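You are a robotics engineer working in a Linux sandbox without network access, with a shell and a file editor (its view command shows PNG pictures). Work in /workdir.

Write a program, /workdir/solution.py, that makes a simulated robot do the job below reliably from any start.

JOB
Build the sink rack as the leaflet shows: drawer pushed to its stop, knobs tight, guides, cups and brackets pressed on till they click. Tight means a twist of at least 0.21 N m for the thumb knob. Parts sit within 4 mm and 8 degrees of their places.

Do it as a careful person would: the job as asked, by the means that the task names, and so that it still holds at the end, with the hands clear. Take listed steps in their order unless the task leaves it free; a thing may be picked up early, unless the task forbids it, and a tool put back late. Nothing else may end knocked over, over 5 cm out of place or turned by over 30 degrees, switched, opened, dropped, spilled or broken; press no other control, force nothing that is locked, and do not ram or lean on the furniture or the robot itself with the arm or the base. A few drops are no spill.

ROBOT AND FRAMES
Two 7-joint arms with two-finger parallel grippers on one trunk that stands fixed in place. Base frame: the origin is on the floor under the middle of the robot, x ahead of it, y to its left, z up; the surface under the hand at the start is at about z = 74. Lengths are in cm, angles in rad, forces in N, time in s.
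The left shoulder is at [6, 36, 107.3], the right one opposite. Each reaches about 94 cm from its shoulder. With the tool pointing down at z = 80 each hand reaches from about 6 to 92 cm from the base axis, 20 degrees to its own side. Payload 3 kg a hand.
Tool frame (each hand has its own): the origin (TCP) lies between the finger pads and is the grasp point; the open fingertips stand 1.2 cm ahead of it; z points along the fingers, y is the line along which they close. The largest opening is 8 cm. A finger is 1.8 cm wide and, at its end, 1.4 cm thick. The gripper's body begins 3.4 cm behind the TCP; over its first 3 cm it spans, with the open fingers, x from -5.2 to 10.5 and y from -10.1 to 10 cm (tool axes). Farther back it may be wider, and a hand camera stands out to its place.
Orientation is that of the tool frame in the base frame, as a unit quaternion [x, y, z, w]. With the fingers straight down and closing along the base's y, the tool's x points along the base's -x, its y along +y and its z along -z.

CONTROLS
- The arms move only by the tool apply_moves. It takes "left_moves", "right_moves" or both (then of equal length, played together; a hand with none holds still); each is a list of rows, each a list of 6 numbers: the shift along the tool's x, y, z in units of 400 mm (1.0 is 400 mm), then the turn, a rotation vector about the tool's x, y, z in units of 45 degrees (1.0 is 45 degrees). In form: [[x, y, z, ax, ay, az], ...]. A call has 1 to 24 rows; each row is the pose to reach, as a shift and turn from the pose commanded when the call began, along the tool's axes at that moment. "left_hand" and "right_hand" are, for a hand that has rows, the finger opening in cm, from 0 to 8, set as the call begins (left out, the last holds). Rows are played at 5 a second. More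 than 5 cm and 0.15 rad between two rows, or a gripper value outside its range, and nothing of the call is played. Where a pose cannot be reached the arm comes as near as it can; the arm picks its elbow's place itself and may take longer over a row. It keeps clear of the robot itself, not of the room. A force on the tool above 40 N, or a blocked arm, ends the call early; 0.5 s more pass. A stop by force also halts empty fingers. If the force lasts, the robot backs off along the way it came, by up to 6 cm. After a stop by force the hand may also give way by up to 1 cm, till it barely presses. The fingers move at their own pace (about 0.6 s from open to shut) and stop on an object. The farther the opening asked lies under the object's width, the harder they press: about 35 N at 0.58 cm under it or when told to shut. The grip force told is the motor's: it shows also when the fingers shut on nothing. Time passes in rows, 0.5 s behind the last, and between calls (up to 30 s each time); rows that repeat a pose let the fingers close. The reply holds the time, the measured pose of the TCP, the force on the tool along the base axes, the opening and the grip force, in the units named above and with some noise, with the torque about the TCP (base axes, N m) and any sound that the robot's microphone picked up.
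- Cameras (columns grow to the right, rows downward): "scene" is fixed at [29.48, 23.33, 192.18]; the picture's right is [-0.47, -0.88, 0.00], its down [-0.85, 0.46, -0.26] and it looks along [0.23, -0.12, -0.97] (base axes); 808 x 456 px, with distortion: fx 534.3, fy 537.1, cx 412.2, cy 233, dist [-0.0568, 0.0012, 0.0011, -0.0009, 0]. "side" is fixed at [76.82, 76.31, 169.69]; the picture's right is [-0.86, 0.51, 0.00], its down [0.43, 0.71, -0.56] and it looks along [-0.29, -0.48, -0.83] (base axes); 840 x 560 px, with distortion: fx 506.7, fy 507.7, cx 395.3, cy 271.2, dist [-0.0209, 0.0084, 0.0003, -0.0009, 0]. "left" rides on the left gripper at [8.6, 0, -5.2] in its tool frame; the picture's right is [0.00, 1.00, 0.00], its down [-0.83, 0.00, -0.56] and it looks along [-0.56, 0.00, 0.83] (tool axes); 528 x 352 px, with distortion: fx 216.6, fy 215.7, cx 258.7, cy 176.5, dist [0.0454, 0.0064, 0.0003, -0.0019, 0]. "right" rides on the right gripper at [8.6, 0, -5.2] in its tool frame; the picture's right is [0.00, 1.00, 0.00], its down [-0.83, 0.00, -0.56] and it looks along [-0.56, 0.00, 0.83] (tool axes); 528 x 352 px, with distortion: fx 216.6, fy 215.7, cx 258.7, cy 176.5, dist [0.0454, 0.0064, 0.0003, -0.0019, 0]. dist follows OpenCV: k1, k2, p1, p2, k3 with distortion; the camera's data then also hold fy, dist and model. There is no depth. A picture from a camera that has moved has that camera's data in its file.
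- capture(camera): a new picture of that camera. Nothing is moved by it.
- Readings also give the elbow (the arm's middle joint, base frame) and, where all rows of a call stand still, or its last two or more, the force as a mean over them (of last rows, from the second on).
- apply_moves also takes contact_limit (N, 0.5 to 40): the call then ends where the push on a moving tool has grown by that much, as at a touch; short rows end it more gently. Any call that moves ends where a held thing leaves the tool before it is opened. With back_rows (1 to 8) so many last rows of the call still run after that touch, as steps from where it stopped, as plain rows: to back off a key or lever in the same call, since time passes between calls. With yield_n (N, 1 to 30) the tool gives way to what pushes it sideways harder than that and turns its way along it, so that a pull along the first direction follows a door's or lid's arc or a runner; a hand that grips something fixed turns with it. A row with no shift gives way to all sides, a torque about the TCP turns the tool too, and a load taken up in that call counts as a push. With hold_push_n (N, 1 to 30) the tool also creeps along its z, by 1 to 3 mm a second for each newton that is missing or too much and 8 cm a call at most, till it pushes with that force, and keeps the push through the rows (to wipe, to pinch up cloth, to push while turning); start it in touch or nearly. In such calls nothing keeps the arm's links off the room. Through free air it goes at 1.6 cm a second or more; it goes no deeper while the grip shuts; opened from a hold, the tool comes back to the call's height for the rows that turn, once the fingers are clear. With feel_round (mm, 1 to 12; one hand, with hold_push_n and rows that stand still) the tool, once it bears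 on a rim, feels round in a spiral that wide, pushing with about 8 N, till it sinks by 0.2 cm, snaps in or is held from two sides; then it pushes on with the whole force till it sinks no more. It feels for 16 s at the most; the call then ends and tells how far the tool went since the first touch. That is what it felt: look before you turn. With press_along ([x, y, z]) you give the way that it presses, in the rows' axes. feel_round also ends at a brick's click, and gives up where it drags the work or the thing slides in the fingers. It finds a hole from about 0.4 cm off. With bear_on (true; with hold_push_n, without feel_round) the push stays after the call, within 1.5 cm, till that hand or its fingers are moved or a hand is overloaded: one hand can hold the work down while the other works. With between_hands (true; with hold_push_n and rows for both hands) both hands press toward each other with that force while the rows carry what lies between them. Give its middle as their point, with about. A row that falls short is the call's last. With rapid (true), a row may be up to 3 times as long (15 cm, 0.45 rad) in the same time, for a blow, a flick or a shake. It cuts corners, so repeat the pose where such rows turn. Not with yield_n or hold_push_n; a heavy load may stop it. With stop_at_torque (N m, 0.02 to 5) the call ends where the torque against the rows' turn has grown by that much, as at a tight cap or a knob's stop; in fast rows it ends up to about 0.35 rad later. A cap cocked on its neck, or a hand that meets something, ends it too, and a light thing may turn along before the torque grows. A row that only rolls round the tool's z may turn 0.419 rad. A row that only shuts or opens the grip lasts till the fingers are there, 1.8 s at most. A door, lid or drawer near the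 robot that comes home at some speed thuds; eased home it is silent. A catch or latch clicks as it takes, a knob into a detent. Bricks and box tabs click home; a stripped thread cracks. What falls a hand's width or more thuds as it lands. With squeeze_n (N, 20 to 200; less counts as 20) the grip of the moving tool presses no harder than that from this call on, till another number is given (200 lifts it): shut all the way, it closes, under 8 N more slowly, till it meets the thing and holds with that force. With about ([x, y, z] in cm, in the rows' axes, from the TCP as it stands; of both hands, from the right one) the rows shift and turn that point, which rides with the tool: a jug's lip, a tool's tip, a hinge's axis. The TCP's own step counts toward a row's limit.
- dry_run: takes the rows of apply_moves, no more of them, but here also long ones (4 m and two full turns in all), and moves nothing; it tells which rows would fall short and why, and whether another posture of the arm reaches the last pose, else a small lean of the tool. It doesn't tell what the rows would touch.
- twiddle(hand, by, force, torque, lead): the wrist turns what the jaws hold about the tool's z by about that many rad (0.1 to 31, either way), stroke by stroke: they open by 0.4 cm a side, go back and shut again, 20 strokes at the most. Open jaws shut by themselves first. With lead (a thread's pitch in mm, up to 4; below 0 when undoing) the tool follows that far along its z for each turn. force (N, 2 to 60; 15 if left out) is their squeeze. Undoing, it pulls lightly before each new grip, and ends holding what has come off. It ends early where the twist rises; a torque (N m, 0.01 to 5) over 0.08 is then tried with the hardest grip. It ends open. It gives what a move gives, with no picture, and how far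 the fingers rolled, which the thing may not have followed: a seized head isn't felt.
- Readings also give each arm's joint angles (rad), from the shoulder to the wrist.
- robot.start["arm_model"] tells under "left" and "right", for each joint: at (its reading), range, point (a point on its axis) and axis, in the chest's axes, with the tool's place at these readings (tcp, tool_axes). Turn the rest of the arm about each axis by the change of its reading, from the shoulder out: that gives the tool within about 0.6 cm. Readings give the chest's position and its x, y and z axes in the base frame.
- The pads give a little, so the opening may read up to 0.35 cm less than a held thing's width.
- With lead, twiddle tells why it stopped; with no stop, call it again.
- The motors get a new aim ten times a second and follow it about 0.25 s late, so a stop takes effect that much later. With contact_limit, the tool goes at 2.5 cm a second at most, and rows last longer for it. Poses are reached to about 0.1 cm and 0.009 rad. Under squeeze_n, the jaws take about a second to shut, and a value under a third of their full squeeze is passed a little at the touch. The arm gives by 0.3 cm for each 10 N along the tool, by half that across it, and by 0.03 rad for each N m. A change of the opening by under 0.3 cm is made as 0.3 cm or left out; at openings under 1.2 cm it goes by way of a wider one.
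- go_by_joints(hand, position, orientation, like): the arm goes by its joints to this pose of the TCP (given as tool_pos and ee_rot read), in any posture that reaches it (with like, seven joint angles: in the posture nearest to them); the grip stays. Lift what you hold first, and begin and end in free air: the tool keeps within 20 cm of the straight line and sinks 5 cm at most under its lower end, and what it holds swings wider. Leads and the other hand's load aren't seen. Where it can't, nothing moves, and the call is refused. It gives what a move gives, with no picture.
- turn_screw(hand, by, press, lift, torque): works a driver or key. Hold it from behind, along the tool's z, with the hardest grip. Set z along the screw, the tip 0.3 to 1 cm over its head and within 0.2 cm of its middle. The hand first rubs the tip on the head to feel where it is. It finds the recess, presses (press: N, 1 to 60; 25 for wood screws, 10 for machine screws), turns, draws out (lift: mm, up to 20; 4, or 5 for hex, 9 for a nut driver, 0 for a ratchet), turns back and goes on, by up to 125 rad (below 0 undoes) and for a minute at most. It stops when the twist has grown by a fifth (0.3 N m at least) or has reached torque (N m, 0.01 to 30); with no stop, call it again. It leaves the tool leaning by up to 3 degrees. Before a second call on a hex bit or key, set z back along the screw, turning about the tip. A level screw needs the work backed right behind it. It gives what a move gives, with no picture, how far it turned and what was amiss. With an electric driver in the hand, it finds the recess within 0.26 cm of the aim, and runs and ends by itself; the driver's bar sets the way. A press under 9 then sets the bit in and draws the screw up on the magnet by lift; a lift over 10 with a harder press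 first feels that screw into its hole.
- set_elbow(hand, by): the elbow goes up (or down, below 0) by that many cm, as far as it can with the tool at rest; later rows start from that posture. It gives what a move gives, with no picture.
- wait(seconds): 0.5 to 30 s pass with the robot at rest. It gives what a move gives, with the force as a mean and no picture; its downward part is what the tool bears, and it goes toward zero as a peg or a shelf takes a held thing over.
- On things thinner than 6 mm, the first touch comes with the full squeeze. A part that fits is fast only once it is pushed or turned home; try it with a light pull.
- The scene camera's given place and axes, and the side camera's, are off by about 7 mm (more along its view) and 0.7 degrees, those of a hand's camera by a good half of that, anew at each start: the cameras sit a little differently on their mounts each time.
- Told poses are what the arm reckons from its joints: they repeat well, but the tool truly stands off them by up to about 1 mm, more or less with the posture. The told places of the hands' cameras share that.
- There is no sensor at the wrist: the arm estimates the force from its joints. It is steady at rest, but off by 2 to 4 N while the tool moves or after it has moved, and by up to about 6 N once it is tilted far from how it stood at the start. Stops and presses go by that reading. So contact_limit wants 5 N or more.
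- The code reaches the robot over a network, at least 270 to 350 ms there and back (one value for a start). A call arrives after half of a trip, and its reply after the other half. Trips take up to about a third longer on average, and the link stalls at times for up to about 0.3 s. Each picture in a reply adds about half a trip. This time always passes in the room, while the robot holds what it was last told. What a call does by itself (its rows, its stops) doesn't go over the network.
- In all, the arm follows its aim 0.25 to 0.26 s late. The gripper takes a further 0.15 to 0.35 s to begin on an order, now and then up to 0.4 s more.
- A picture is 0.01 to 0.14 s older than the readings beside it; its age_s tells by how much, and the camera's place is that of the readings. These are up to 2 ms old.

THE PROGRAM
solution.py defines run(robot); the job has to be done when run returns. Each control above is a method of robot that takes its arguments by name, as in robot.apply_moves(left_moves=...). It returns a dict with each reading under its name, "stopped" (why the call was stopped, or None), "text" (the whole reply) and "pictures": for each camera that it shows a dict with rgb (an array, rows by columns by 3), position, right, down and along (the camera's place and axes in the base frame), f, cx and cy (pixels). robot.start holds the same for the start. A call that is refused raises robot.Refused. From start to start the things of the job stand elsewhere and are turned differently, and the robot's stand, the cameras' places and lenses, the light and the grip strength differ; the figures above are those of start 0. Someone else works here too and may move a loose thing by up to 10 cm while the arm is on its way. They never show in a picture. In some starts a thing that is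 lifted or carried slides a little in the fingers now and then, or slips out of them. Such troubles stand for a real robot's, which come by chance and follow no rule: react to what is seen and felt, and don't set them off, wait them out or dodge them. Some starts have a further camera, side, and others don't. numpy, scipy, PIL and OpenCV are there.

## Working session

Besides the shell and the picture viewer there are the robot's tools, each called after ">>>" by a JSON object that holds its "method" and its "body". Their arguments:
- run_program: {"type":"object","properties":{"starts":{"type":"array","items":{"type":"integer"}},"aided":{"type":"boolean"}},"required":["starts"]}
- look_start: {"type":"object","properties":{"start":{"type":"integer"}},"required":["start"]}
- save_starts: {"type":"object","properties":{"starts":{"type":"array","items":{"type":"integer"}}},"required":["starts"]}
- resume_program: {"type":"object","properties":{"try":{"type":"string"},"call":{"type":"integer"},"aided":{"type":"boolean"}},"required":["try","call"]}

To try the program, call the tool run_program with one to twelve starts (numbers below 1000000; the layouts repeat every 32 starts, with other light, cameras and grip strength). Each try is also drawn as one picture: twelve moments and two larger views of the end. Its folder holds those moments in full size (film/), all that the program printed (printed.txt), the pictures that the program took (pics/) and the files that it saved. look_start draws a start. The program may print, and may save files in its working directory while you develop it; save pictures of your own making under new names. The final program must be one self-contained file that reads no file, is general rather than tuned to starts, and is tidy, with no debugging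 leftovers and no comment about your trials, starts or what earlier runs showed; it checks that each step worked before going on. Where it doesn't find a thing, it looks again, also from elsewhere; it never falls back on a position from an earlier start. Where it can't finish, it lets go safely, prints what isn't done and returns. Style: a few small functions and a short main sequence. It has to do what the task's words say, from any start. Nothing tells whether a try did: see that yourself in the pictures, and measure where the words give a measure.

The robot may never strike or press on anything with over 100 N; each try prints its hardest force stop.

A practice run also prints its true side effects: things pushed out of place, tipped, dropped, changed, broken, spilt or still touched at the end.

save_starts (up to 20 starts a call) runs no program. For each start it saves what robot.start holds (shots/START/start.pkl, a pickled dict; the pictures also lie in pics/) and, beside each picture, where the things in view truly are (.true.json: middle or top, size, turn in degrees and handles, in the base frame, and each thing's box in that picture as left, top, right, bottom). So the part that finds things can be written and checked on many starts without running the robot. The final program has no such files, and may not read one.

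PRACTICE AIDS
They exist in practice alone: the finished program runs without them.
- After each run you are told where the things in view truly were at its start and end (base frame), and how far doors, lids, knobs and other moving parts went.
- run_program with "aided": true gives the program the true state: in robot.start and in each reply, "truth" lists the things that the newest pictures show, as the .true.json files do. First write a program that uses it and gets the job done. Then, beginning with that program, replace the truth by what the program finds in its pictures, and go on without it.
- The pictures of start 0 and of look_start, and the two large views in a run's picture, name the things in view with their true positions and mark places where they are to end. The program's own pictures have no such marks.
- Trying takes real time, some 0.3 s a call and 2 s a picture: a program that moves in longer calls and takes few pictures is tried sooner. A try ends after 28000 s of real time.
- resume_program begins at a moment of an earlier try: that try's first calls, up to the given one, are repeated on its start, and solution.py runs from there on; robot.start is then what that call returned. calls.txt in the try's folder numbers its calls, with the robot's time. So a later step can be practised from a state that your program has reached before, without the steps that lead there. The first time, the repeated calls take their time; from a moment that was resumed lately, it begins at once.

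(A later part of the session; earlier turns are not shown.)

>>> {"method": "run_program", "body": {"starts": [64,66,68,37,70,42,45,46,47,49,50,51]}}

```text
start 64: the program ran to its end; ended at 1302 s after 881 calls; force stops 0; side effects: none; picture: runs/024_start64/film.png
truly, at the start (base frame, cm): rack base middle [57.7, 16.6, 75.9], turned -87.0 degrees; rack drawer middle [62.7, -9.0, 77.4], turned -90.0 degrees; rack post middle [50.3, 57.6, 81.4], turned -90.0 degrees; rack post middle [50.3, 51.2, 81.4], turned -90.0 degrees; rack post middle [50.3, 44.8, 81.4], turned -90.0 degrees; rack post middle [50.3, 38.4, 81.4], turned -90.0 degrees; rack shelf middle [62.3, 48.0, 76.0], turned -90.0 degrees; rag rod middle [42.2, -13.0, 75.7], turned -90.0 degrees; drawer guide middle [63.2, -34.1, 74.5], turned 34.0 degrees; drawer guide middle [38.5, -31.9, 74.5], turned 21.0 degrees; thumb knob middle [62.2, 65.5, 75.4], turned 145.0 degrees; thumb knob middle [46.0, 59.5, 75.9], turned -95.0 degrees; thumb knob middle [42.9, 54.8, 75.8], turned -156.0 degrees; thumb knob middle [38.7, 38.6, 75.8], turned 159.0 degrees; brush cup middle [73.3, 8.1, 76.4], turned -6.0 degrees; rail bracket middle [49.1, -3.5, 75.2], turned -130.0 degrees
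truly, at the end (base frame, cm): rack base middle [57.7, 16.6, 75.9], turned -87.0 degrees; rack drawer middle [62.7, -9.0, 77.4], turned -90.0 degrees; rack post middle [50.3, 57.6, 81.4], turned -90.0 degrees; rack post middle [50.3, 51.2, 81.4], turned -90.0 degrees; rack post middle [50.3, 44.8, 81.4], turned -90.0 degrees; rack post middle [50.3, 38.4, 81.4], turned -90.0 degrees; rack shelf middle [62.3, 48.0, 76.0], turned -90.0 degrees; rag rod middle [42.2, -13.0, 75.7], turned -90.0 degrees; drawer guide middle [63.2, -34.1, 74.5], turned 34.0 degrees; drawer guide middle [57.2, 25.4, 76.0], turned 93.0 degrees; thumb knob middle [62.2, 65.5, 75.4], turned 145.0 degrees; thumb knob middle [46.0, 59.5, 75.9], turned -95.0 degrees; thumb knob middle [42.9, 54.8, 75.8], turned -156.0 degrees; thumb knob middle [38.7, 38.6, 75.8], turned 159.0 degrees; brush cup middle [71.5, 69.9, 76.4], turned 89.0 degrees; rail bracket middle [42.1, 4.8, 74.8], turned -60.0 degrees
, in travel
    self.swing_to(goal)
    ~~~~~~~~~~~~~^^^^^^
  File "solution.py", line 797, in swing_to
    self.other.park()
    ~~~~~~~~~~~~~~~^^
  File "solution.py", line 811, in park
    self.travel(self.rest, clearance=0.5)
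    ~~~~~~~~~~~^^^^^^^^^^^^^^^^^^^^^^^^^^
  File "solution.py", line 787, in travel
    self.swing_to(goal)
    ~~~~~~~~~~~~~^^^^^^
  File "solution.py", line 797, in swing_to
    self.other.park()
    ~~~~~~~~~~~~~~~^^
  File "solution.py", line 811, in park
    self.travel(self.rest, clearance=0.5)
    ~~~~~~~~~~~^^^^^^^^^^^^^^^^^^^^^^^^^^
  File "solution.py", line 787, in travel
    self.swing_to(goal)
    ~~~~~~~~~~~~~^^^^^^
  File "solution.py", line 797, in swing_to
    self.other.park()
    ~~~~~~~~~~~~~~~^^
  File "solution.py", line 811, in park
    self.travel(self.rest, clearance=0.5)
    ~~~~~~~~~~~^^^^^^^^^^^^^^^^^^^^^^^^^^
  File "solution.py", line 786, in travel
    self.play([self.pose], opening)
    ~~~~~~~~~^^^^^^^^^^^^^^^^^^^^^^
  File "solution.py", line 733, in play
    reply = self.shop.call('apply_moves', **{f'{self.side}_moves': rows.tolist()}, **options)
  File "solution.py", line 2418, in _c
    try: r=_call(self,name,**kw)
           ~~~~~^^^^^^^^^^^^^^^^
  File "solution.py", line 1338, in call
    reply = getattr(self.robot, name)(**arguments)
    ~~~~~~~~~^^^^^^^^^^^^^^^^^^^^^^^^^^^^^^^^^^^^^^^^^^^^^^^^^^^^^^^^^^^^^^^^^^^^^^^^^^^^^^^^^^^^
    for chunk in iterable:
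                 ^^^^^^^^
    yield from _iterencode_dict(o, _current_indent_level)
    yield from chunks
    yield from chunks
    chunks = _iterencode_list(value, _current_indent_level)
RecursionError: maximum recursion depth exceeded

failed [0] cpu 140 MB 1899

start 66: the program ran to its end; ended at 2767 s after 1060 calls; force stops 0; side effects: none; picture: runs/024_start66/film.png
truly, at the start (base frame, cm): rack base middle [68.9, 5.5, 75.9], turned -85.0 degrees; rack drawer middle [72.7, -19.0, 77.4], turned -90.0 degrees; rack post middle [60.3, 47.6, 81.4], turned -90.0 degrees; rack post middle [60.3, 41.2, 81.4], turned -90.0 degrees; rack post middle [60.3, 34.8, 81.4], turned -90.0 degrees; rack post middle [60.3, 28.4, 81.4], turned -90.0 degrees; rack shelf middle [72.3, 38.0, 76.0], turned -90.0 degrees; rag rod middle [46.7, -14.1, 74.8], turned 87.0 degrees; drawer guide middle [58.6, -44.9, 74.5], turned 46.0 degrees; drawer guide middle [73.3, -44.9, 74.5], turned 110.0 degrees; thumb knob middle [64.9, 60.5, 75.4], turned 79.0 degrees; thumb knob middle [52.3, 46.7, 75.8], turned -177.0 degrees; thumb knob middle [84.2, 29.1, 75.4], turned 148.0 degrees; thumb knob middle [55.2, 8.5, 75.4], turned 144.0 degrees; brush cup middle [58.4, -13.6, 77.9], turned -90.0 degrees; rail bracket middle [44.9, -35.2, 74.8], turned -114.0 degrees
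truly, at the end (base frame, cm): rack base middle [69.1, 5.5, 75.9], turned -85.0 degrees; rack drawer middle [69.3, 5.6, 78.4], turned -85.0 degrees; rack post middle [75.5, -5.0, 82.4], turned 93.0 degrees; rack post middle [62.5, 15.9, 82.4], turned -87.0 degrees; rack post middle [73.5, 17.0, 82.4], turned -86.0 degrees; rack post middle [64.5, -6.0, 82.4], turned -176.0 degrees; rack shelf middle [69.0, 5.5, 89.5], turned -85.0 degrees; rag rod middle [59.3, 4.5, 89.5], turned 95.0 degrees; drawer guide middle [69.8, -3.4, 76.0], turned 95.0 degrees; thumb knob middle [75.5, -5.0, 90.3], turned 147.0 degrees; thumb knob middle [64.5, -6.0, 90.3], turned 20.0 degrees; thumb knob middle [73.5, 17.0, 90.3], turned 4.0 degrees; thumb knob middle [62.5, 15.9, 90.3], turned 56.0 degrees; brush cup middle [78.6, 2.2, 88.3], turned -85.0 degrees; rail bracket middle [59.9, 10.5, 90.1], turned -85.0 degrees; brush cup middle [77.9, 10.5, 88.3], turned -85.0 degrees
secure True 6 0
failed [] cpu 172 MB 247

start 68: the program ran to its end; ended at 2688 s after 1034 calls; force stops 0; side effects: none; picture: runs/024_start68/film.png
truly, at the start (base frame, cm): rack base middle [60.9, 12.5, 75.9], turned -97.0 degrees; rack drawer middle [62.7, -14.0, 77.4], turned -90.0 degrees; rack post middle [50.3, 52.6, 81.4], turned -90.0 degrees; rack post middle [50.3, 46.2, 81.4], turned -90.0 degrees; rack post middle [50.3, 39.8, 81.4], turned -90.0 degrees; rack post middle [50.3, 33.4, 81.4], turned -90.0 degrees; rack shelf middle [62.3, 43.0, 76.0], turned -90.0 degrees; rag rod middle [40.6, -23.3, 75.1], turned 91.0 degrees; drawer guide middle [75.8, -29.4, 74.5], turned -8.0 degrees; drawer guide middle [53.5, -36.9, 74.5], turned -113.0 degrees;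 thumb knob middle [50.3, 65.8, 75.4], turned 138.0 degrees; thumb knob middle [44.2, 44.3, 75.8], turned -144.0 degrees; thumb knob middle [36.2, 47.2, 75.4], turned -170.0 degrees; thumb knob middle [44.9, 16.5, 75.4], turned 162.0 degrees; brush cup middle [70.3, -41.2, 76.4], turned -145.0 degrees; rail bracket middle [74.5, -13.3, 74.8], turned 84.0 degrees
truly, at the end (base frame, cm): rack base middle [66.1, 10.4, 75.9], turned -96.0 degrees; rack drawer middle [66.2, 10.3, 78.4], turned -96.0 degrees; rack post middle [72.6, 20.8, 82.4], turned -8.0 degrees; rack post middle [70.3, -1.1, 82.4], turned -8.0 degrees; rack post middle [61.6, 21.9, 82.4], turned -7.0 degrees; rack post middle [59.3, 0.0, 82.4], turned 172.0 degrees; rack shelf middle [65.9, 10.4, 89.5], turned -96.0 degrees; rag rod middle [56.2, 11.5, 89.5], turned 84.0 degrees; drawer guide middle [66.9, 19.3, 76.0], turned 84.0 degrees; drawer guide middle [65.0, 1.6, 76.0], turned -96.0 degrees; thumb knob middle [70.3, -1.1, 90.3], turned 152.0 degrees; thumb knob middle [61.6, 21.9, 90.3], turned 48.0 degrees; thumb knob middle [59.3, 0.0, 90.3], turned 94.0 degrees; thumb knob middle [72.6, 20.8, 90.3], turned -51.0 degrees; brush cup middle [74.7, 5.3, 88.3], turned -96.0 degrees; rail bracket middle [56.7, 5.6, 90.1], turned -96.0 degrees
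secure True 6 0
failed [] cpu 164 MB 244

start 37: the program ran to its end; ended at 2648 s after 1018 calls; force stops 0; side effects: none; picture: runs/024_start37/film.png
truly, at the start (base frame, cm): rack base middle [70.7, -4.1, 75.9], turned -83.0 degrees; rack drawer middle [77.7, -29.0, 77.4], turned -90.0 degrees; rack post middle [63.0, 35.7, 81.4], turned -90.0 degrees; rack post middle [62.9, 29.3, 81.4], turned -90.0 degrees; rack post middle [62.9, 22.9, 81.4], turned -90.0 degrees; rack post middle [62.9, 16.5, 81.4], turned -90.0 degrees; rack shelf middle [74.9, 26.1, 76.0], turned -90.0 degrees; rag rod middle [60.5, -39.4, 75.5], turned 65.0 degrees; drawer guide middle [81.2, -45.5, 75.8], turned -90.0 degrees; drawer guide middle [51.9, -37.5, 74.5], turned 179.0 degrees; thumb knob middle [71.3, 45.8, 75.4], turned 84.0 degrees; thumb knob middle [53.0, 28.4, 75.9], turned -25.0 degrees; thumb knob middle [59.8, 41.5, 75.4], turned 88.0 degrees; thumb knob middle [53.6, -2.7, 75.4], turned 152.0 degrees; brush cup middle [53.9, -12.8, 76.4], turned 29.0 degrees; rail bracket middle [52.6, -46.1, 74.8], turned -88.0 degrees
truly, at the end (base frame, cm): rack base middle [70.6, -4.1, 75.9], turned -85.0 degrees; rack drawer middle [70.8, -4.2, 78.4], turned -85.0 degrees; rack post middle [74.9, 7.3, 82.4], turned -87.0 degrees; rack post middle [64.0, 6.3, 82.4], turned -86.0 degrees; rack post middle [66.1, -15.6, 82.4], turned -86.0 degrees; rack post middle [77.0, -14.6, 82.4], turned -86.0 degrees; rack shelf middle [70.6, -4.0, 89.5], turned -84.0 degrees; rag rod middle [60.7, -4.8, 89.5], turned 96.0 degrees; drawer guide middle [69.7, 4.7, 76.0], turned -85.0 degrees; drawer guide middle [71.3, -13.0, 76.0], turned 95.0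 degrees; thumb knob middle [74.9, 7.3, 90.3], turned -143.0 degrees; thumb knob middle [77.0, -14.6, 90.3], turned 53.0 degrees; thumb knob middle [64.0, 6.3, 90.3], turned -153.0 degrees; thumb knob middle [66.1, -15.6, 90.3], turned -1.0 degrees; brush cup middle [79.4, 1.1, 88.3], turned -85.0 degrees; rail bracket middle [61.3, 0.9, 90.1], turned -84.0 degrees
secure True 6 0
failed [] cpu 175 MB 226

start 70: the program ran to its end; ended at 3609 s after 1543 calls; force stops 0; side effects: sr cup0 on the floor; picture: runs/024_start70/film.png
truly, at the start (base frame, cm): rack base middle [56.2, 7.7, 75.9], turned -78.0 degrees; rack drawer middle [57.7, -19.0, 77.4], turned -90.0 degrees; rack post middle [45.3, 47.6, 81.4], turned -90.0 degrees; rack post middle [45.3, 41.2, 81.4], turned -90.0 degrees; rack post middle [45.3, 34.8, 81.4], turned -90.0 degrees; rack post middle [45.3, 28.4, 81.4], turned -90.0 degrees; rack shelf middle [57.3, 38.0, 76.0], turned -90.0 degrees; rag rod middle [37.2, -23.0, 75.7], turned -90.0 degrees; drawer guide middle [63.2, -44.3, 74.5], turned 29.0 degrees; drawer guide middle [46.8, -44.9, 74.5], turned -100.0 degrees; thumb knob middle [32.1, 47.6, 75.4], turned 87.0 degrees; thumb knob middle [39.1, 56.1, 75.4], turned 126.0 degrees; thumb knob middle [32.1, 39.1, 75.4], turned -172.0 degrees; thumb knob middle [33.5, 0.4, 75.4], turned -128.0 degrees; brush cup middle [43.9, -13.6, 76.8], turned -5.0 degrees; rail bracket middle [48.3, -33.7, 75.2], turned 108.0 degrees
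truly, at the end (base frame, cm): rack base middle [56.2, 7.7, 75.9], turned -79.0 degrees; rack drawer middle [56.4, 7.7, 78.4], turned -79.0 degrees; rack post middle [63.6, -2.0, 82.4], turned -170.0 degrees; rack post middle [48.6, 17.4, 82.4], turned -171.0 degrees; rack post middle [52.8, -4.2, 82.4], turned 99.0 degrees; rack post middle [59.4, 19.5, 82.4], turned -81.0 degrees; rack shelf middle [56.2, 7.7, 89.5], turned -79.0 degrees; rag rod middle [46.6, 5.6, 89.5], turned -79.0 degrees; drawer guide middle [54.4, 16.4, 76.0], turned 101.0 degrees; drawer guide middle [57.8, -1.0, 76.0], turned 101.0 degrees; thumb knob middle [48.6, 17.4, 90.3], turned -177.0 degrees; thumb knob middle [63.6, -2.0, 90.3], turned 38.0 degrees; thumb knob middle [52.8, -4.2, 90.3], turned -87.0 degrees; thumb knob middle [59.4, 19.5, 90.3], turned -106.0 degrees; brush cup middle [-26.0, -47.6, 2.8], turned -59.0 degrees; rail bracket middle [48.7, 0.4, 90.1], turned -79.0 degrees
secure True 5 0
failed [15] cpu 205 MB 238

start 42: the program ran to its end; ended at 2687 s after 1007 calls; force stops 0; side effects: none; picture: runs/024_start42/film.png
truly, at the start (base frame, cm): rack base middle [58.3, 13.7, 75.9], turned -88.0 degrees; rack drawer middle [60.2, -13.1, 77.4], turned -5.0 degrees; rack post middle [50.3, 52.6, 81.4], turned -90.0 degrees; rack post middle [50.3, 46.2, 81.4], turned -90.0 degrees; rack post middle [50.3, 39.8, 81.4], turned -90.0 degrees; rack post middle [50.3, 33.4, 81.4], turned -90.0 degrees; rack shelf middle [62.3, 43.0, 76.0], turned -90.0 degrees; rag rod middle [37.1, -27.2, 74.7], turned -83.0 degrees; drawer guide middle [61.7, -41.3, 74.5], turned -93.0 degrees; drawer guide middle [40.6, 0.6, 74.5], turned 101.0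 degrees; thumb knob middle [45.5, 52.1, 75.8], turned 176.0 degrees; thumb knob middle [61.9, 59.9, 75.3], turned -35.0 degrees; thumb knob middle [73.0, 24.2, 75.4], turned -90.0 degrees; thumb knob middle [45.1, 17.0, 75.4], turned 137.0 degrees; brush cup middle [48.4, -8.6, 77.9], turned -90.0 degrees; rail bracket middle [51.4, -43.2, 74.8], turned -40.0 degrees
truly, at the end (base frame, cm): rack base middle [58.4, 13.8, 75.9], turned -88.0 degrees; rack drawer middle [58.6, 13.7, 78.4], turned -89.0 degrees; rack post middle [63.5, 24.9, 82.4], turned 0.0 degrees; rack post middle [64.1, 2.9, 82.4], turned -90.0 degrees; rack post middle [52.5, 24.6, 82.4], turned -90.0 degrees; rack post middle [53.1, 2.6, 82.4], turned 0.0 degrees; rack shelf middle [58.3, 13.7, 89.5], turned -88.0 degrees; rag rod middle [48.4, 13.1, 89.5], turned 92.0 degrees; drawer guide middle [58.1, 22.7, 76.0], turned -88.0 degrees; drawer guide middle [58.6, 4.9, 76.0], turned -89.0 degrees; thumb knob middle [52.5, 24.6, 90.3], turned -4.0 degrees; thumb knob middle [53.1, 2.6, 90.3], turned -80.0 degrees; thumb knob middle [64.1, 2.9, 90.3], turned 113.0 degrees; thumb knob middle [63.5, 24.9, 90.3], turned -36.0 degrees; brush cup middle [67.4, 18.2, 88.3], turned -88.0 degrees; rail bracket middle [49.4, 19.2, 90.1], turned -88.0 degrees
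secure True 6 0
failed [] cpu 166 MB 246

start 45: the program ran to its end; ended at 2886 s after 1070 calls; force stops 0; side effects: none; picture: runs/024_start45/film.png
truly, at the start (base frame, cm): rack base middle [58.3, 5.4, 75.9], turned -88.0 degrees; rack drawer middle [62.7, -19.0, 77.4], turned -90.0 degrees; rack post middle [51.8, 47.6, 81.4], turned -88.0 degrees; rack post middle [52.0, 41.2, 81.4], turned -88.0 degrees; rack post middle [52.2, 34.8, 81.4], turned -88.0 degrees; rack post middle [52.4, 28.4, 81.4], turned -88.0 degrees; rack shelf middle [64.1, 38.3, 76.0], turned -88.0 degrees; rag rod middle [50.2, -41.3, 74.7], turned 165.0 degrees; drawer guide middle [49.8, -10.9, 75.8], turned -75.0 degrees; drawer guide middle [42.8, -32.0, 74.9], turned -34.0 degrees; thumb knob middle [42.0, 47.0, 75.9], turned 16.0 degrees; thumb knob middle [37.5, 39.7, 75.4], turned 155.0 degrees; thumb knob middle [48.0, 52.2, 75.7], turned 124.0 degrees; thumb knob middle [40.9, 8.9, 75.4], turned -134.0 degrees; brush cup middle [69.3, -41.9, 76.4], turned -113.0 degrees; rail bracket middle [42.3, -10.8, 75.6], turned -90.0 degrees
truly, at the end (base frame, cm): rack base middle [58.1, 5.3, 75.9], turned -92.0 degrees; rack drawer middle [58.2, 5.3, 78.4], turned -92.0 degrees; rack post middle [63.0, -5.9, 82.4], turned -4.0 degrees; rack post middle [53.0, 16.5, 82.4], turned -3.0 degrees; rack post middle [63.9, 16.1, 82.4], turned -94.0 degrees; rack post middle [52.0, -5.4, 82.4], turned -94.0 degrees; rack shelf middle [58.1, 5.5, 89.5], turned -92.0 degrees; rag rod middle [48.2, 5.9, 89.5], turned 88.0 degrees; drawer guide middle [57.6, -3.6, 76.0], turned -92.0 degrees; drawer guide middle [58.3, 14.2, 76.0], turned -92.0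 degrees; thumb knob middle [53.0, 16.5, 90.3], turned 44.0 degrees; thumb knob middle [63.0, -5.9, 90.3], turned 167.0 degrees; thumb knob middle [52.0, -5.4, 90.3], turned -2.0 degrees; thumb knob middle [63.9, 16.1, 90.3], turned -134.0 degrees; brush cup middle [67.4, 9.3, 88.3], turned -92.0 degrees; rail bracket middle [49.2, 0.0, 90.1], turned -92.0 degrees
secure True 6 0
failed [] cpu 238 MB 247

start 46: the program ran to its end; ended at 2679 s after 1084 calls; force stops 0; side effects: none; picture: runs/024_start46/film.png
truly, at the start (base frame, cm): rack base middle [61.0, 11.6, 75.9], turned -81.0 degrees; rack drawer middle [62.7, -14.0, 77.4], turned -90.0 degrees; rack post middle [50.3, 52.6, 81.4], turned -90.0 degrees; rack post middle [50.3, 46.2, 81.4], turned -90.0 degrees; rack post middle [50.3, 39.8, 81.4], turned -90.0 degrees; rack post middle [50.3, 33.4, 81.4], turned -90.0 degrees; rack shelf middle [62.3, 43.0, 76.0], turned -90.0 degrees; rag rod middle [74.2, -13.2, 74.7], turned -101.0 degrees; drawer guide middle [41.5, -36.2, 74.5], turned 84.0 degrees; drawer guide middle [75.4, -28.0, 74.5], turned -7.0 degrees; thumb knob middle [37.0, 47.7, 75.4], turned -93.0 degrees; thumb knob middle [72.5, 41.0, 75.7], turned 7.0 degrees; thumb knob middle [45.3, 62.5, 75.4], turned 161.0 degrees; thumb knob middle [44.3, 22.8, 75.4], turned 45.0 degrees; brush cup middle [42.9, -0.5, 76.4], turned 74.0 degrees; rail bracket middle [68.7, -36.8, 74.8], turned -169.0 degrees
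truly, at the end (base frame, cm): rack base middle [61.0, 11.6, 75.9], turned -81.0 degrees; rack drawer middle [61.2, 11.7, 78.4], turned -81.0 degrees; rack post middle [64.6, 23.3, 82.4], turned 7.0 degrees; rack post middle [68.1, 1.6, 82.4], turned -83.0 degrees; rack post middle [53.7, 21.6, 82.4], turned -83.0 degrees; rack post middle [57.2, -0.2, 82.4], turned -81.0 degrees; rack shelf middle [60.9, 11.6, 89.5], turned -81.0 degrees; rag rod middle [51.2, 10.1, 89.5], turned -81.0 degrees; drawer guide middle [59.5, 20.4, 76.0], turned 99.0 degrees; drawer guide middle [62.3, 2.8, 76.0], turned 99.0 degrees; thumb knob middle [53.7, 21.6, 90.3], turned 149.0 degrees; thumb knob middle [68.5, 25.0, 75.8], turned -62.0 degrees; thumb knob middle [68.1, 1.6, 90.3], turned 165.0 degrees; thumb knob middle [64.6, 23.3, 90.3], turned 128.0 degrees; brush cup middle [69.4, 17.3, 88.3], turned -81.0 degrees; rail bracket middle [51.4, 15.9, 90.1], turned -81.0 degrees
secure True 6 0
failed [11] cpu 194 MB 232

start 47: the program ran to its end; ended at 4338 s after 2352 calls; force stops 0; side effects: none; picture: runs/024_start47/film.png
truly, at the start (base frame, cm): rack base middle [65.0, 10.2, 75.9], turned -85.0 degrees; rack drawer middle [67.7, -19.0, 77.4], turned -90.0 degrees; rack post middle [54.6, 48.5, 81.4], turned -90.0 degrees; rack post middle [54.5, 42.1, 81.4], turned -90.0 degrees; rack post middle [54.5, 35.7, 81.4], turned -90.0 degrees; rack post middle [54.5, 29.3, 81.4], turned -90.0 degrees; rack shelf middle [66.5, 38.8, 76.0], turned -90.0 degrees; rag rod middle [40.9, -19.2, 74.7], turned 97.0 degrees; drawer guide middle [67.2, -41.2, 74.5], turned -83.0 degrees; drawer guide middle [50.8, -42.9, 74.5], turned -69.0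 degrees; thumb knob middle [52.8, 62.0, 75.4], turned 173.0 degrees; thumb knob middle [42.6, 32.8, 75.7], turned 169.0 degrees; thumb knob middle [42.4, 15.1, 75.4], turned -88.0 degrees; thumb knob middle [48.4, 19.4, 75.4], turned -112.0 degrees; brush cup middle [53.4, -13.6, 77.9], turned -90.0 degrees; rail bracket middle [56.8, -33.5, 75.2], turned 85.0 degrees
truly, at the end (base frame, cm): rack base middle [64.9, 10.4, 75.9], turned -87.0 degrees; rack drawer middle [65.1, 10.3, 78.4], turned -87.0 degrees; rack post middle [70.9, -0.3, 82.4], turned 2.0 degrees; rack post middle [58.7, 21.1, 82.4], turned -89.0 degrees; rack post middle [69.6, 21.7, 82.4], turned -88.0 degrees; rack post middle [59.9, -0.9, 82.4], turned -89.0 degrees; rack shelf middle [64.9, 10.4, 89.5], turned -86.0 degrees; rag rod middle [40.9, -19.2, 74.7], turned 97.0 degrees; drawer guide middle [64.3, 19.3, 76.0], turned 93.0 degrees; drawer guide middle [65.3, 1.5, 76.0], turned 93.0 degrees; thumb knob middle [70.9, -0.3, 90.3], turned 169.0 degrees; thumb knob middle [58.7, 21.1, 90.3], turned -31.0 degrees; thumb knob middle [69.6, 21.7, 90.3], turned -146.0 degrees; thumb knob middle [59.9, -0.9, 90.3], turned -65.0 degrees; brush cup middle [53.4, -13.6, 77.9], turned -90.0 degrees; rail bracket middle [56.8, -33.5, 75.2], turned 85.0 degrees
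secure True 3 0
failed [13, 'time'] cpu 343 MB 247

start 49: the program ran to its end; ended at 2719 s after 1077 calls; force stops 1, the hardest at 40 N; side effects: none; picture: runs/024_start49/film.png
truly, at the start (base frame, cm): rack base middle [68.3, 19.3, 75.9], turned -91.0 degrees; rack drawer middle [72.7, -9.0, 77.4], turned -90.0 degrees; rack post middle [60.3, 57.6, 81.4], turned -90.0 degrees; rack post middle [60.3, 51.2, 81.4], turned -90.0 degrees; rack post middle [60.3, 44.8, 81.4], turned -90.0 degrees; rack post middle [60.3, 38.4, 81.4], turned -90.0 degrees; rack shelf middle [72.3, 48.0, 76.0], turned -90.0 degrees; rag rod middle [55.5, -32.5, 74.7], turned 45.0 degrees; drawer guide middle [82.8, -23.2, 74.9], turned 4.0 degrees; drawer guide middle [75.1, -31.7, 74.5], turned 75.0 degrees; thumb knob middle [60.6, 65.6, 75.4], turned -122.0 degrees; thumb knob middle [50.9, 50.7, 75.8], turned -175.0 degrees; thumb knob middle [48.1, 64.0, 75.4], turned 130.0 degrees; thumb knob middle [54.1, 24.9, 75.4], turned -3.0 degrees; brush cup middle [53.9, -3.7, 76.8], turned -13.0 degrees; rail bracket middle [71.8, -21.7, 75.2], turned 111.0 degrees
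truly, at the end (base frame, cm): rack base middle [68.4, 19.3, 75.9], turned -91.0 degrees; rack drawer middle [68.6, 19.3, 78.4], turned -91.0 degrees; rack post middle [74.0, 30.2, 82.4], turned -3.0 degrees; rack post middle [63.0, 30.4, 82.4], turned -2.0 degrees; rack post middle [62.6, 8.4, 82.4], turned -93.0 degrees; rack post middle [73.6, 8.2, 82.4], turned -93.0 degrees; rack shelf middle [68.4, 19.2, 89.5], turned -91.0 degrees; rag rod middle [58.6, 19.3, 89.5], turned -91.0 degrees; drawer guide middle [68.1, 10.4, 76.0], turned -91.0 degrees; drawer guide middle [68.5, 28.2, 76.0], turned 89.0 degrees; thumb knob middle [62.6, 8.4, 90.3], turned 177.0 degrees; thumb knob middle [63.0, 30.4, 90.3], turned -36.0 degrees; thumb knob middle [73.6, 8.2, 90.3], turned 123.0 degrees; thumb knob middle [74.0, 30.2, 90.3], turned -162.0 degrees; brush cup middle [77.5, 14.9, 88.3], turned -91.0 degrees; rail bracket middle [59.6, 13.6, 90.1], turned -91.0 degrees
secure True 6 0
failed [] cpu 160 MB 246

start 50: the program ran to its end; ended at 3050 s after 1176 calls; force stops 0; side effects: none; picture: runs/024_start50/film.png
truly, at the start (base frame, cm): rack base middle [54.2, 1.3, 75.9], turned -88.0 degrees; rack drawer middle [57.7, -24.0, 77.4], turned -90.0 degrees; rack post middle [45.3, 42.6, 81.4], turned -90.0 degrees; rack post middle [45.3, 36.2, 81.4], turned -90.0 degrees; rack post middle [45.3, 29.8, 81.4], turned -90.0 degrees; rack post middle [45.3, 23.4, 81.4], turned -90.0 degrees; rack shelf middle [57.3, 33.0, 76.0], turned -90.0 degrees; rag rod middle [32.0, -30.3, 74.7], turned 90.0 degrees; drawer guide middle [68.8, -36.9, 74.5], turned 41.0 degrees; drawer guide middle [69.3, -6.9, 74.5], turned -116.0 degrees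; thumb knob middle [36.6, 32.1, 75.8], turned 13.0 degrees; thumb knob middle [30.9, 32.2, 75.4], turned -173.0 degrees; thumb knob middle [36.7, 49.4, 75.4], turned 158.0 degrees; thumb knob middle [40.8, 13.9, 75.4], turned 119.0 degrees; brush cup middle [40.5, -8.8, 76.4], turned 23.0 degrees; rail bracket middle [46.0, -25.7, 75.2], turned -41.0 degrees
truly, at the end (base frame, cm): rack base middle [54.3, 1.2, 75.9], turned -88.0 degrees; rack drawer middle [54.5, 1.2, 78.4], turned -88.0 degrees; rack post middle [48.3, 12.0, 82.4], turned 0.0 degrees; rack post middle [49.0, -9.9, 82.4], turned 0.0 degrees; rack post middle [59.3, 12.4, 82.4], turned -89.0 degrees; rack post middle [60.0, -9.6, 82.4], turned 90.0 degrees; rack shelf middle [54.2, 1.1, 89.5], turned -88.0 degrees; rag rod middle [44.4, 0.8, 89.5], turned 92.0 degrees; drawer guide middle [54.5, -7.6, 76.0], turned 92.0 degrees; drawer guide middle [53.9, 10.1, 76.0], turned 92.0 degrees; thumb knob middle [48.3, 12.0, 90.3], turned -65.0 degrees; thumb knob middle [59.3, 12.4, 90.3], turned -122.0 degrees; thumb knob middle [60.1, -9.6, 90.3], turned 56.0 degrees; thumb knob middle [49.0, -9.9, 90.3], turned -20.0 degrees; brush cup middle [63.6, -2.7, 88.3], turned -88.0 degrees; rail bracket middle [45.7, -5.0, 90.1], turned -87.0 degrees
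secure True 6 0
failed [] cpu 186 MB 245

start 51: the program ran to its end; ended at 3001 s after 1193 calls; force stops 0; side effects: none; picture: runs/024_start51/film.png
truly, at the start (base frame, cm): rack base middle [68.5, 11.5, 75.9], turned -90.0 degrees; rack drawer middle [72.7, -14.0, 77.4], turned -90.0 degrees; rack post middle [59.6, 50.6, 81.4], turned -89.0 degrees; rack post middle [59.8, 44.2, 81.4], turned -89.0 degrees; rack post middle [59.9, 37.8, 81.4], turned -89.0 degrees; rack post middle [60.0, 31.4, 81.4], turned -89.0 degrees; rack shelf middle [71.8, 41.2, 76.0], turned -89.0 degrees; rag rod middle [56.2, -16.9, 75.5], turned -168.0 degrees; drawer guide middle [66.9, -38.5, 74.5], turned 83.0 degrees; drawer guide middle [62.7, -26.4, 74.9], turned 162.0 degrees; thumb knob middle [46.1, 60.8, 75.4], turned -129.0 degrees; thumb knob middle [59.0, 58.6, 75.4], turned 104.0 degrees; thumb knob middle [52.4, 46.0, 75.8], turned -113.0 degrees; thumb knob middle [56.3, 29.4, 75.8], turned 60.0 degrees; brush cup middle [53.2, 0.6, 76.4], turned -100.0 degrees; rail bracket middle [59.8, -11.9, 75.2], turned 12.0 degrees
truly, at the end (base frame, cm): rack base middle [68.6, 11.4, 75.9], turned -89.0 degrees; rack drawer middle [68.8, 11.4, 78.4], turned -89.0 degrees; rack post middle [73.8, 22.5, 82.4], turned -1.0 degrees; rack post middle [63.1, 0.4, 82.4], turned -91.0 degrees; rack post middle [74.1, 0.5, 82.4], turned -91.0 degrees; rack post middle [62.9, 22.4, 82.4], turned -91.0 degrees; rack shelf middle [68.5, 11.4, 89.5], turned -89.0 degrees; rag rod middle [58.7, 11.2, 89.5], turned -89.0 degrees; drawer guide middle [68.4, 20.3, 76.0], turned 90.0 degrees; drawer guide middle [68.6, 2.5, 76.0], turned -89.0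 degrees; thumb knob middle [74.1, 0.5, 90.3], turned -158.0 degrees; thumb knob middle [73.8, 22.5, 90.3], turned -67.0 degrees; thumb knob middle [62.9, 22.4, 90.3], turned -27.0 degrees; thumb knob middle [63.1, 0.4, 90.3], turned -147.0 degrees; brush cup middle [77.8, 7.3, 88.3], turned -90.0 degrees; rail bracket middle [59.8, 17.1, 90.1], turned -89.0 degrees
secure True 6 0
failed [] cpu 209 MB 260
```

```bash
cd /workdir && wc -l src/*.py && cat /tmp/sim_all.txt | tail -60
```

```text
   202 src/a_geom.py
   313 src/b_models.py
   296 src/c_motion.py
   460 src/d_vision.py
   138 src/e_look.py
   183 src/f_stock.py
   433 src/g_hold.py
   373 src/h_fit.py
  2398 total
1 (22s) DRAG guide[70 -33] by [2 -6]; DRAG guide[71 -23] by [-0 -17]; bracket[52 -43] w1.1 c5/16; rod[44 -36] w1.0 c5/9
3 (17s) aside knob[45  9]>[64 56]; aside bracket[51 -13]>[77 -37]; aside cup[43 -4]>[76 -44]
7 (17s) DRAG post[57 48] by [-2  1]
8 (14s) aside cup[56 -0]>[66 64]; DRAG guide[87 -38] by [-0 -2]
9 (16s) DRAG cup[85 -9] by [-2  3]; aside cup[83 -5]>[81 59]; aside cup[57 -5]>[52 -3]
11 (23s) aside knob[54  4]>[61 -40]; aside bracket[51 -4]>[46 15]; DRAG cup[57 -13] by [-2  1]; aside cup[56 -12]>[50 -44]
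13 (18s) aside knob[41  9]>[81 -36]; guide[50 -11] w1.0 c5/11; -guide; bracket[73 -23] w4.3 c5/14; bracket[42 -11] w1.1 c2/16
14 (15s) 
15 (18s) aside cup[49 -2]>[77 -42]; -guide
17 (22s) aside knob[54 25]>[65 -30]; DRAG guide[83 -23] by [1 -1]
18 (11s) DRAG guide[69 -7] by [-1  2]; -guide; -post; -knob; -bracket; -cup; -cup
19 (14s) aside cup[53  1]>[71 62]; -guide; -guide
20 (19s) aside bracket[54  1]>[53 24]; DRAG guide[59 -11] by [-3 -2]; -guide; DRAG bracket[50 -34] by [-1 -2]; bracket[50 -36] w2.0 c4/17
21 (19s) aside knob[89 25]>[62 -12]; DRAG cup[90 11] by [-3  5]; aside cup[87 16]>[71 63]; !NOPLACE; FAILED 9
22 (18s) DRAG cup[52 -8] by [-1  2]; aside cup[51 -7]>[81 -36]; DRAG guide[77  5] by [-4  1]; -guide; bracket[57 -29] w2.0 c4/17
23 (20s) aside knob[61 17]>[63 -34]; aside bracket[83 -4]>[51 12]; aside cup[58 -19]>[59 -24]; DRAG guide[83 -40] by [1 -2]
24 (21s) aside knob[44 18]>[78 -36]; aside bracket[75 -0]>[63 62]; aside cup[44  0]>[73 64]
25 (19s) aside knob[53 29]>[78 66]; DRAG cup[54 -4] by [-2  1]; cup[52 -3] w5.6 c8/8; aside cup[52 -3]>[73 -32]; guide[42 -19] w7.6 c9/14; bracket[46 -2] w2.0 c2/15
26 (16s) aside bracket[70 -18]>[52 -9]
27 (15s) 
28 (19s) aside knob[57  4]>[74 51]; guide[72 -35] w7.6 c8/15; DRAG bracket[93 -45] by [-2 -1]; bracket[91 -46] w4.3 c2/20
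29 (15s) 
30 (17s) aside knob[43 -2]>[61 45]; DRAG guide[46 -23] by [-2 -1]
31 (16s) aside bracket[74 -6]>[81 -29]; aside cup[78  6]>[72 52]; knob[46 36] w1.6 c5/9
16 (112s) DRAG base[76 11] by [-5  3]; aside drawer[78 -14]>[76 -23]; !NO WAY guide [89.2 -9.1 74.5]; !there is no room to lay the drawer down; aside drawer[76 -23]>[75 -10]; DRAG guide[91 -20] by [-1 -2]; guide[91 -22] w7.6 c8/18; aside drawer[75 -10]>[76 -19]; aside drawer[76 -19]>[76 -22]; FAILED 1
```

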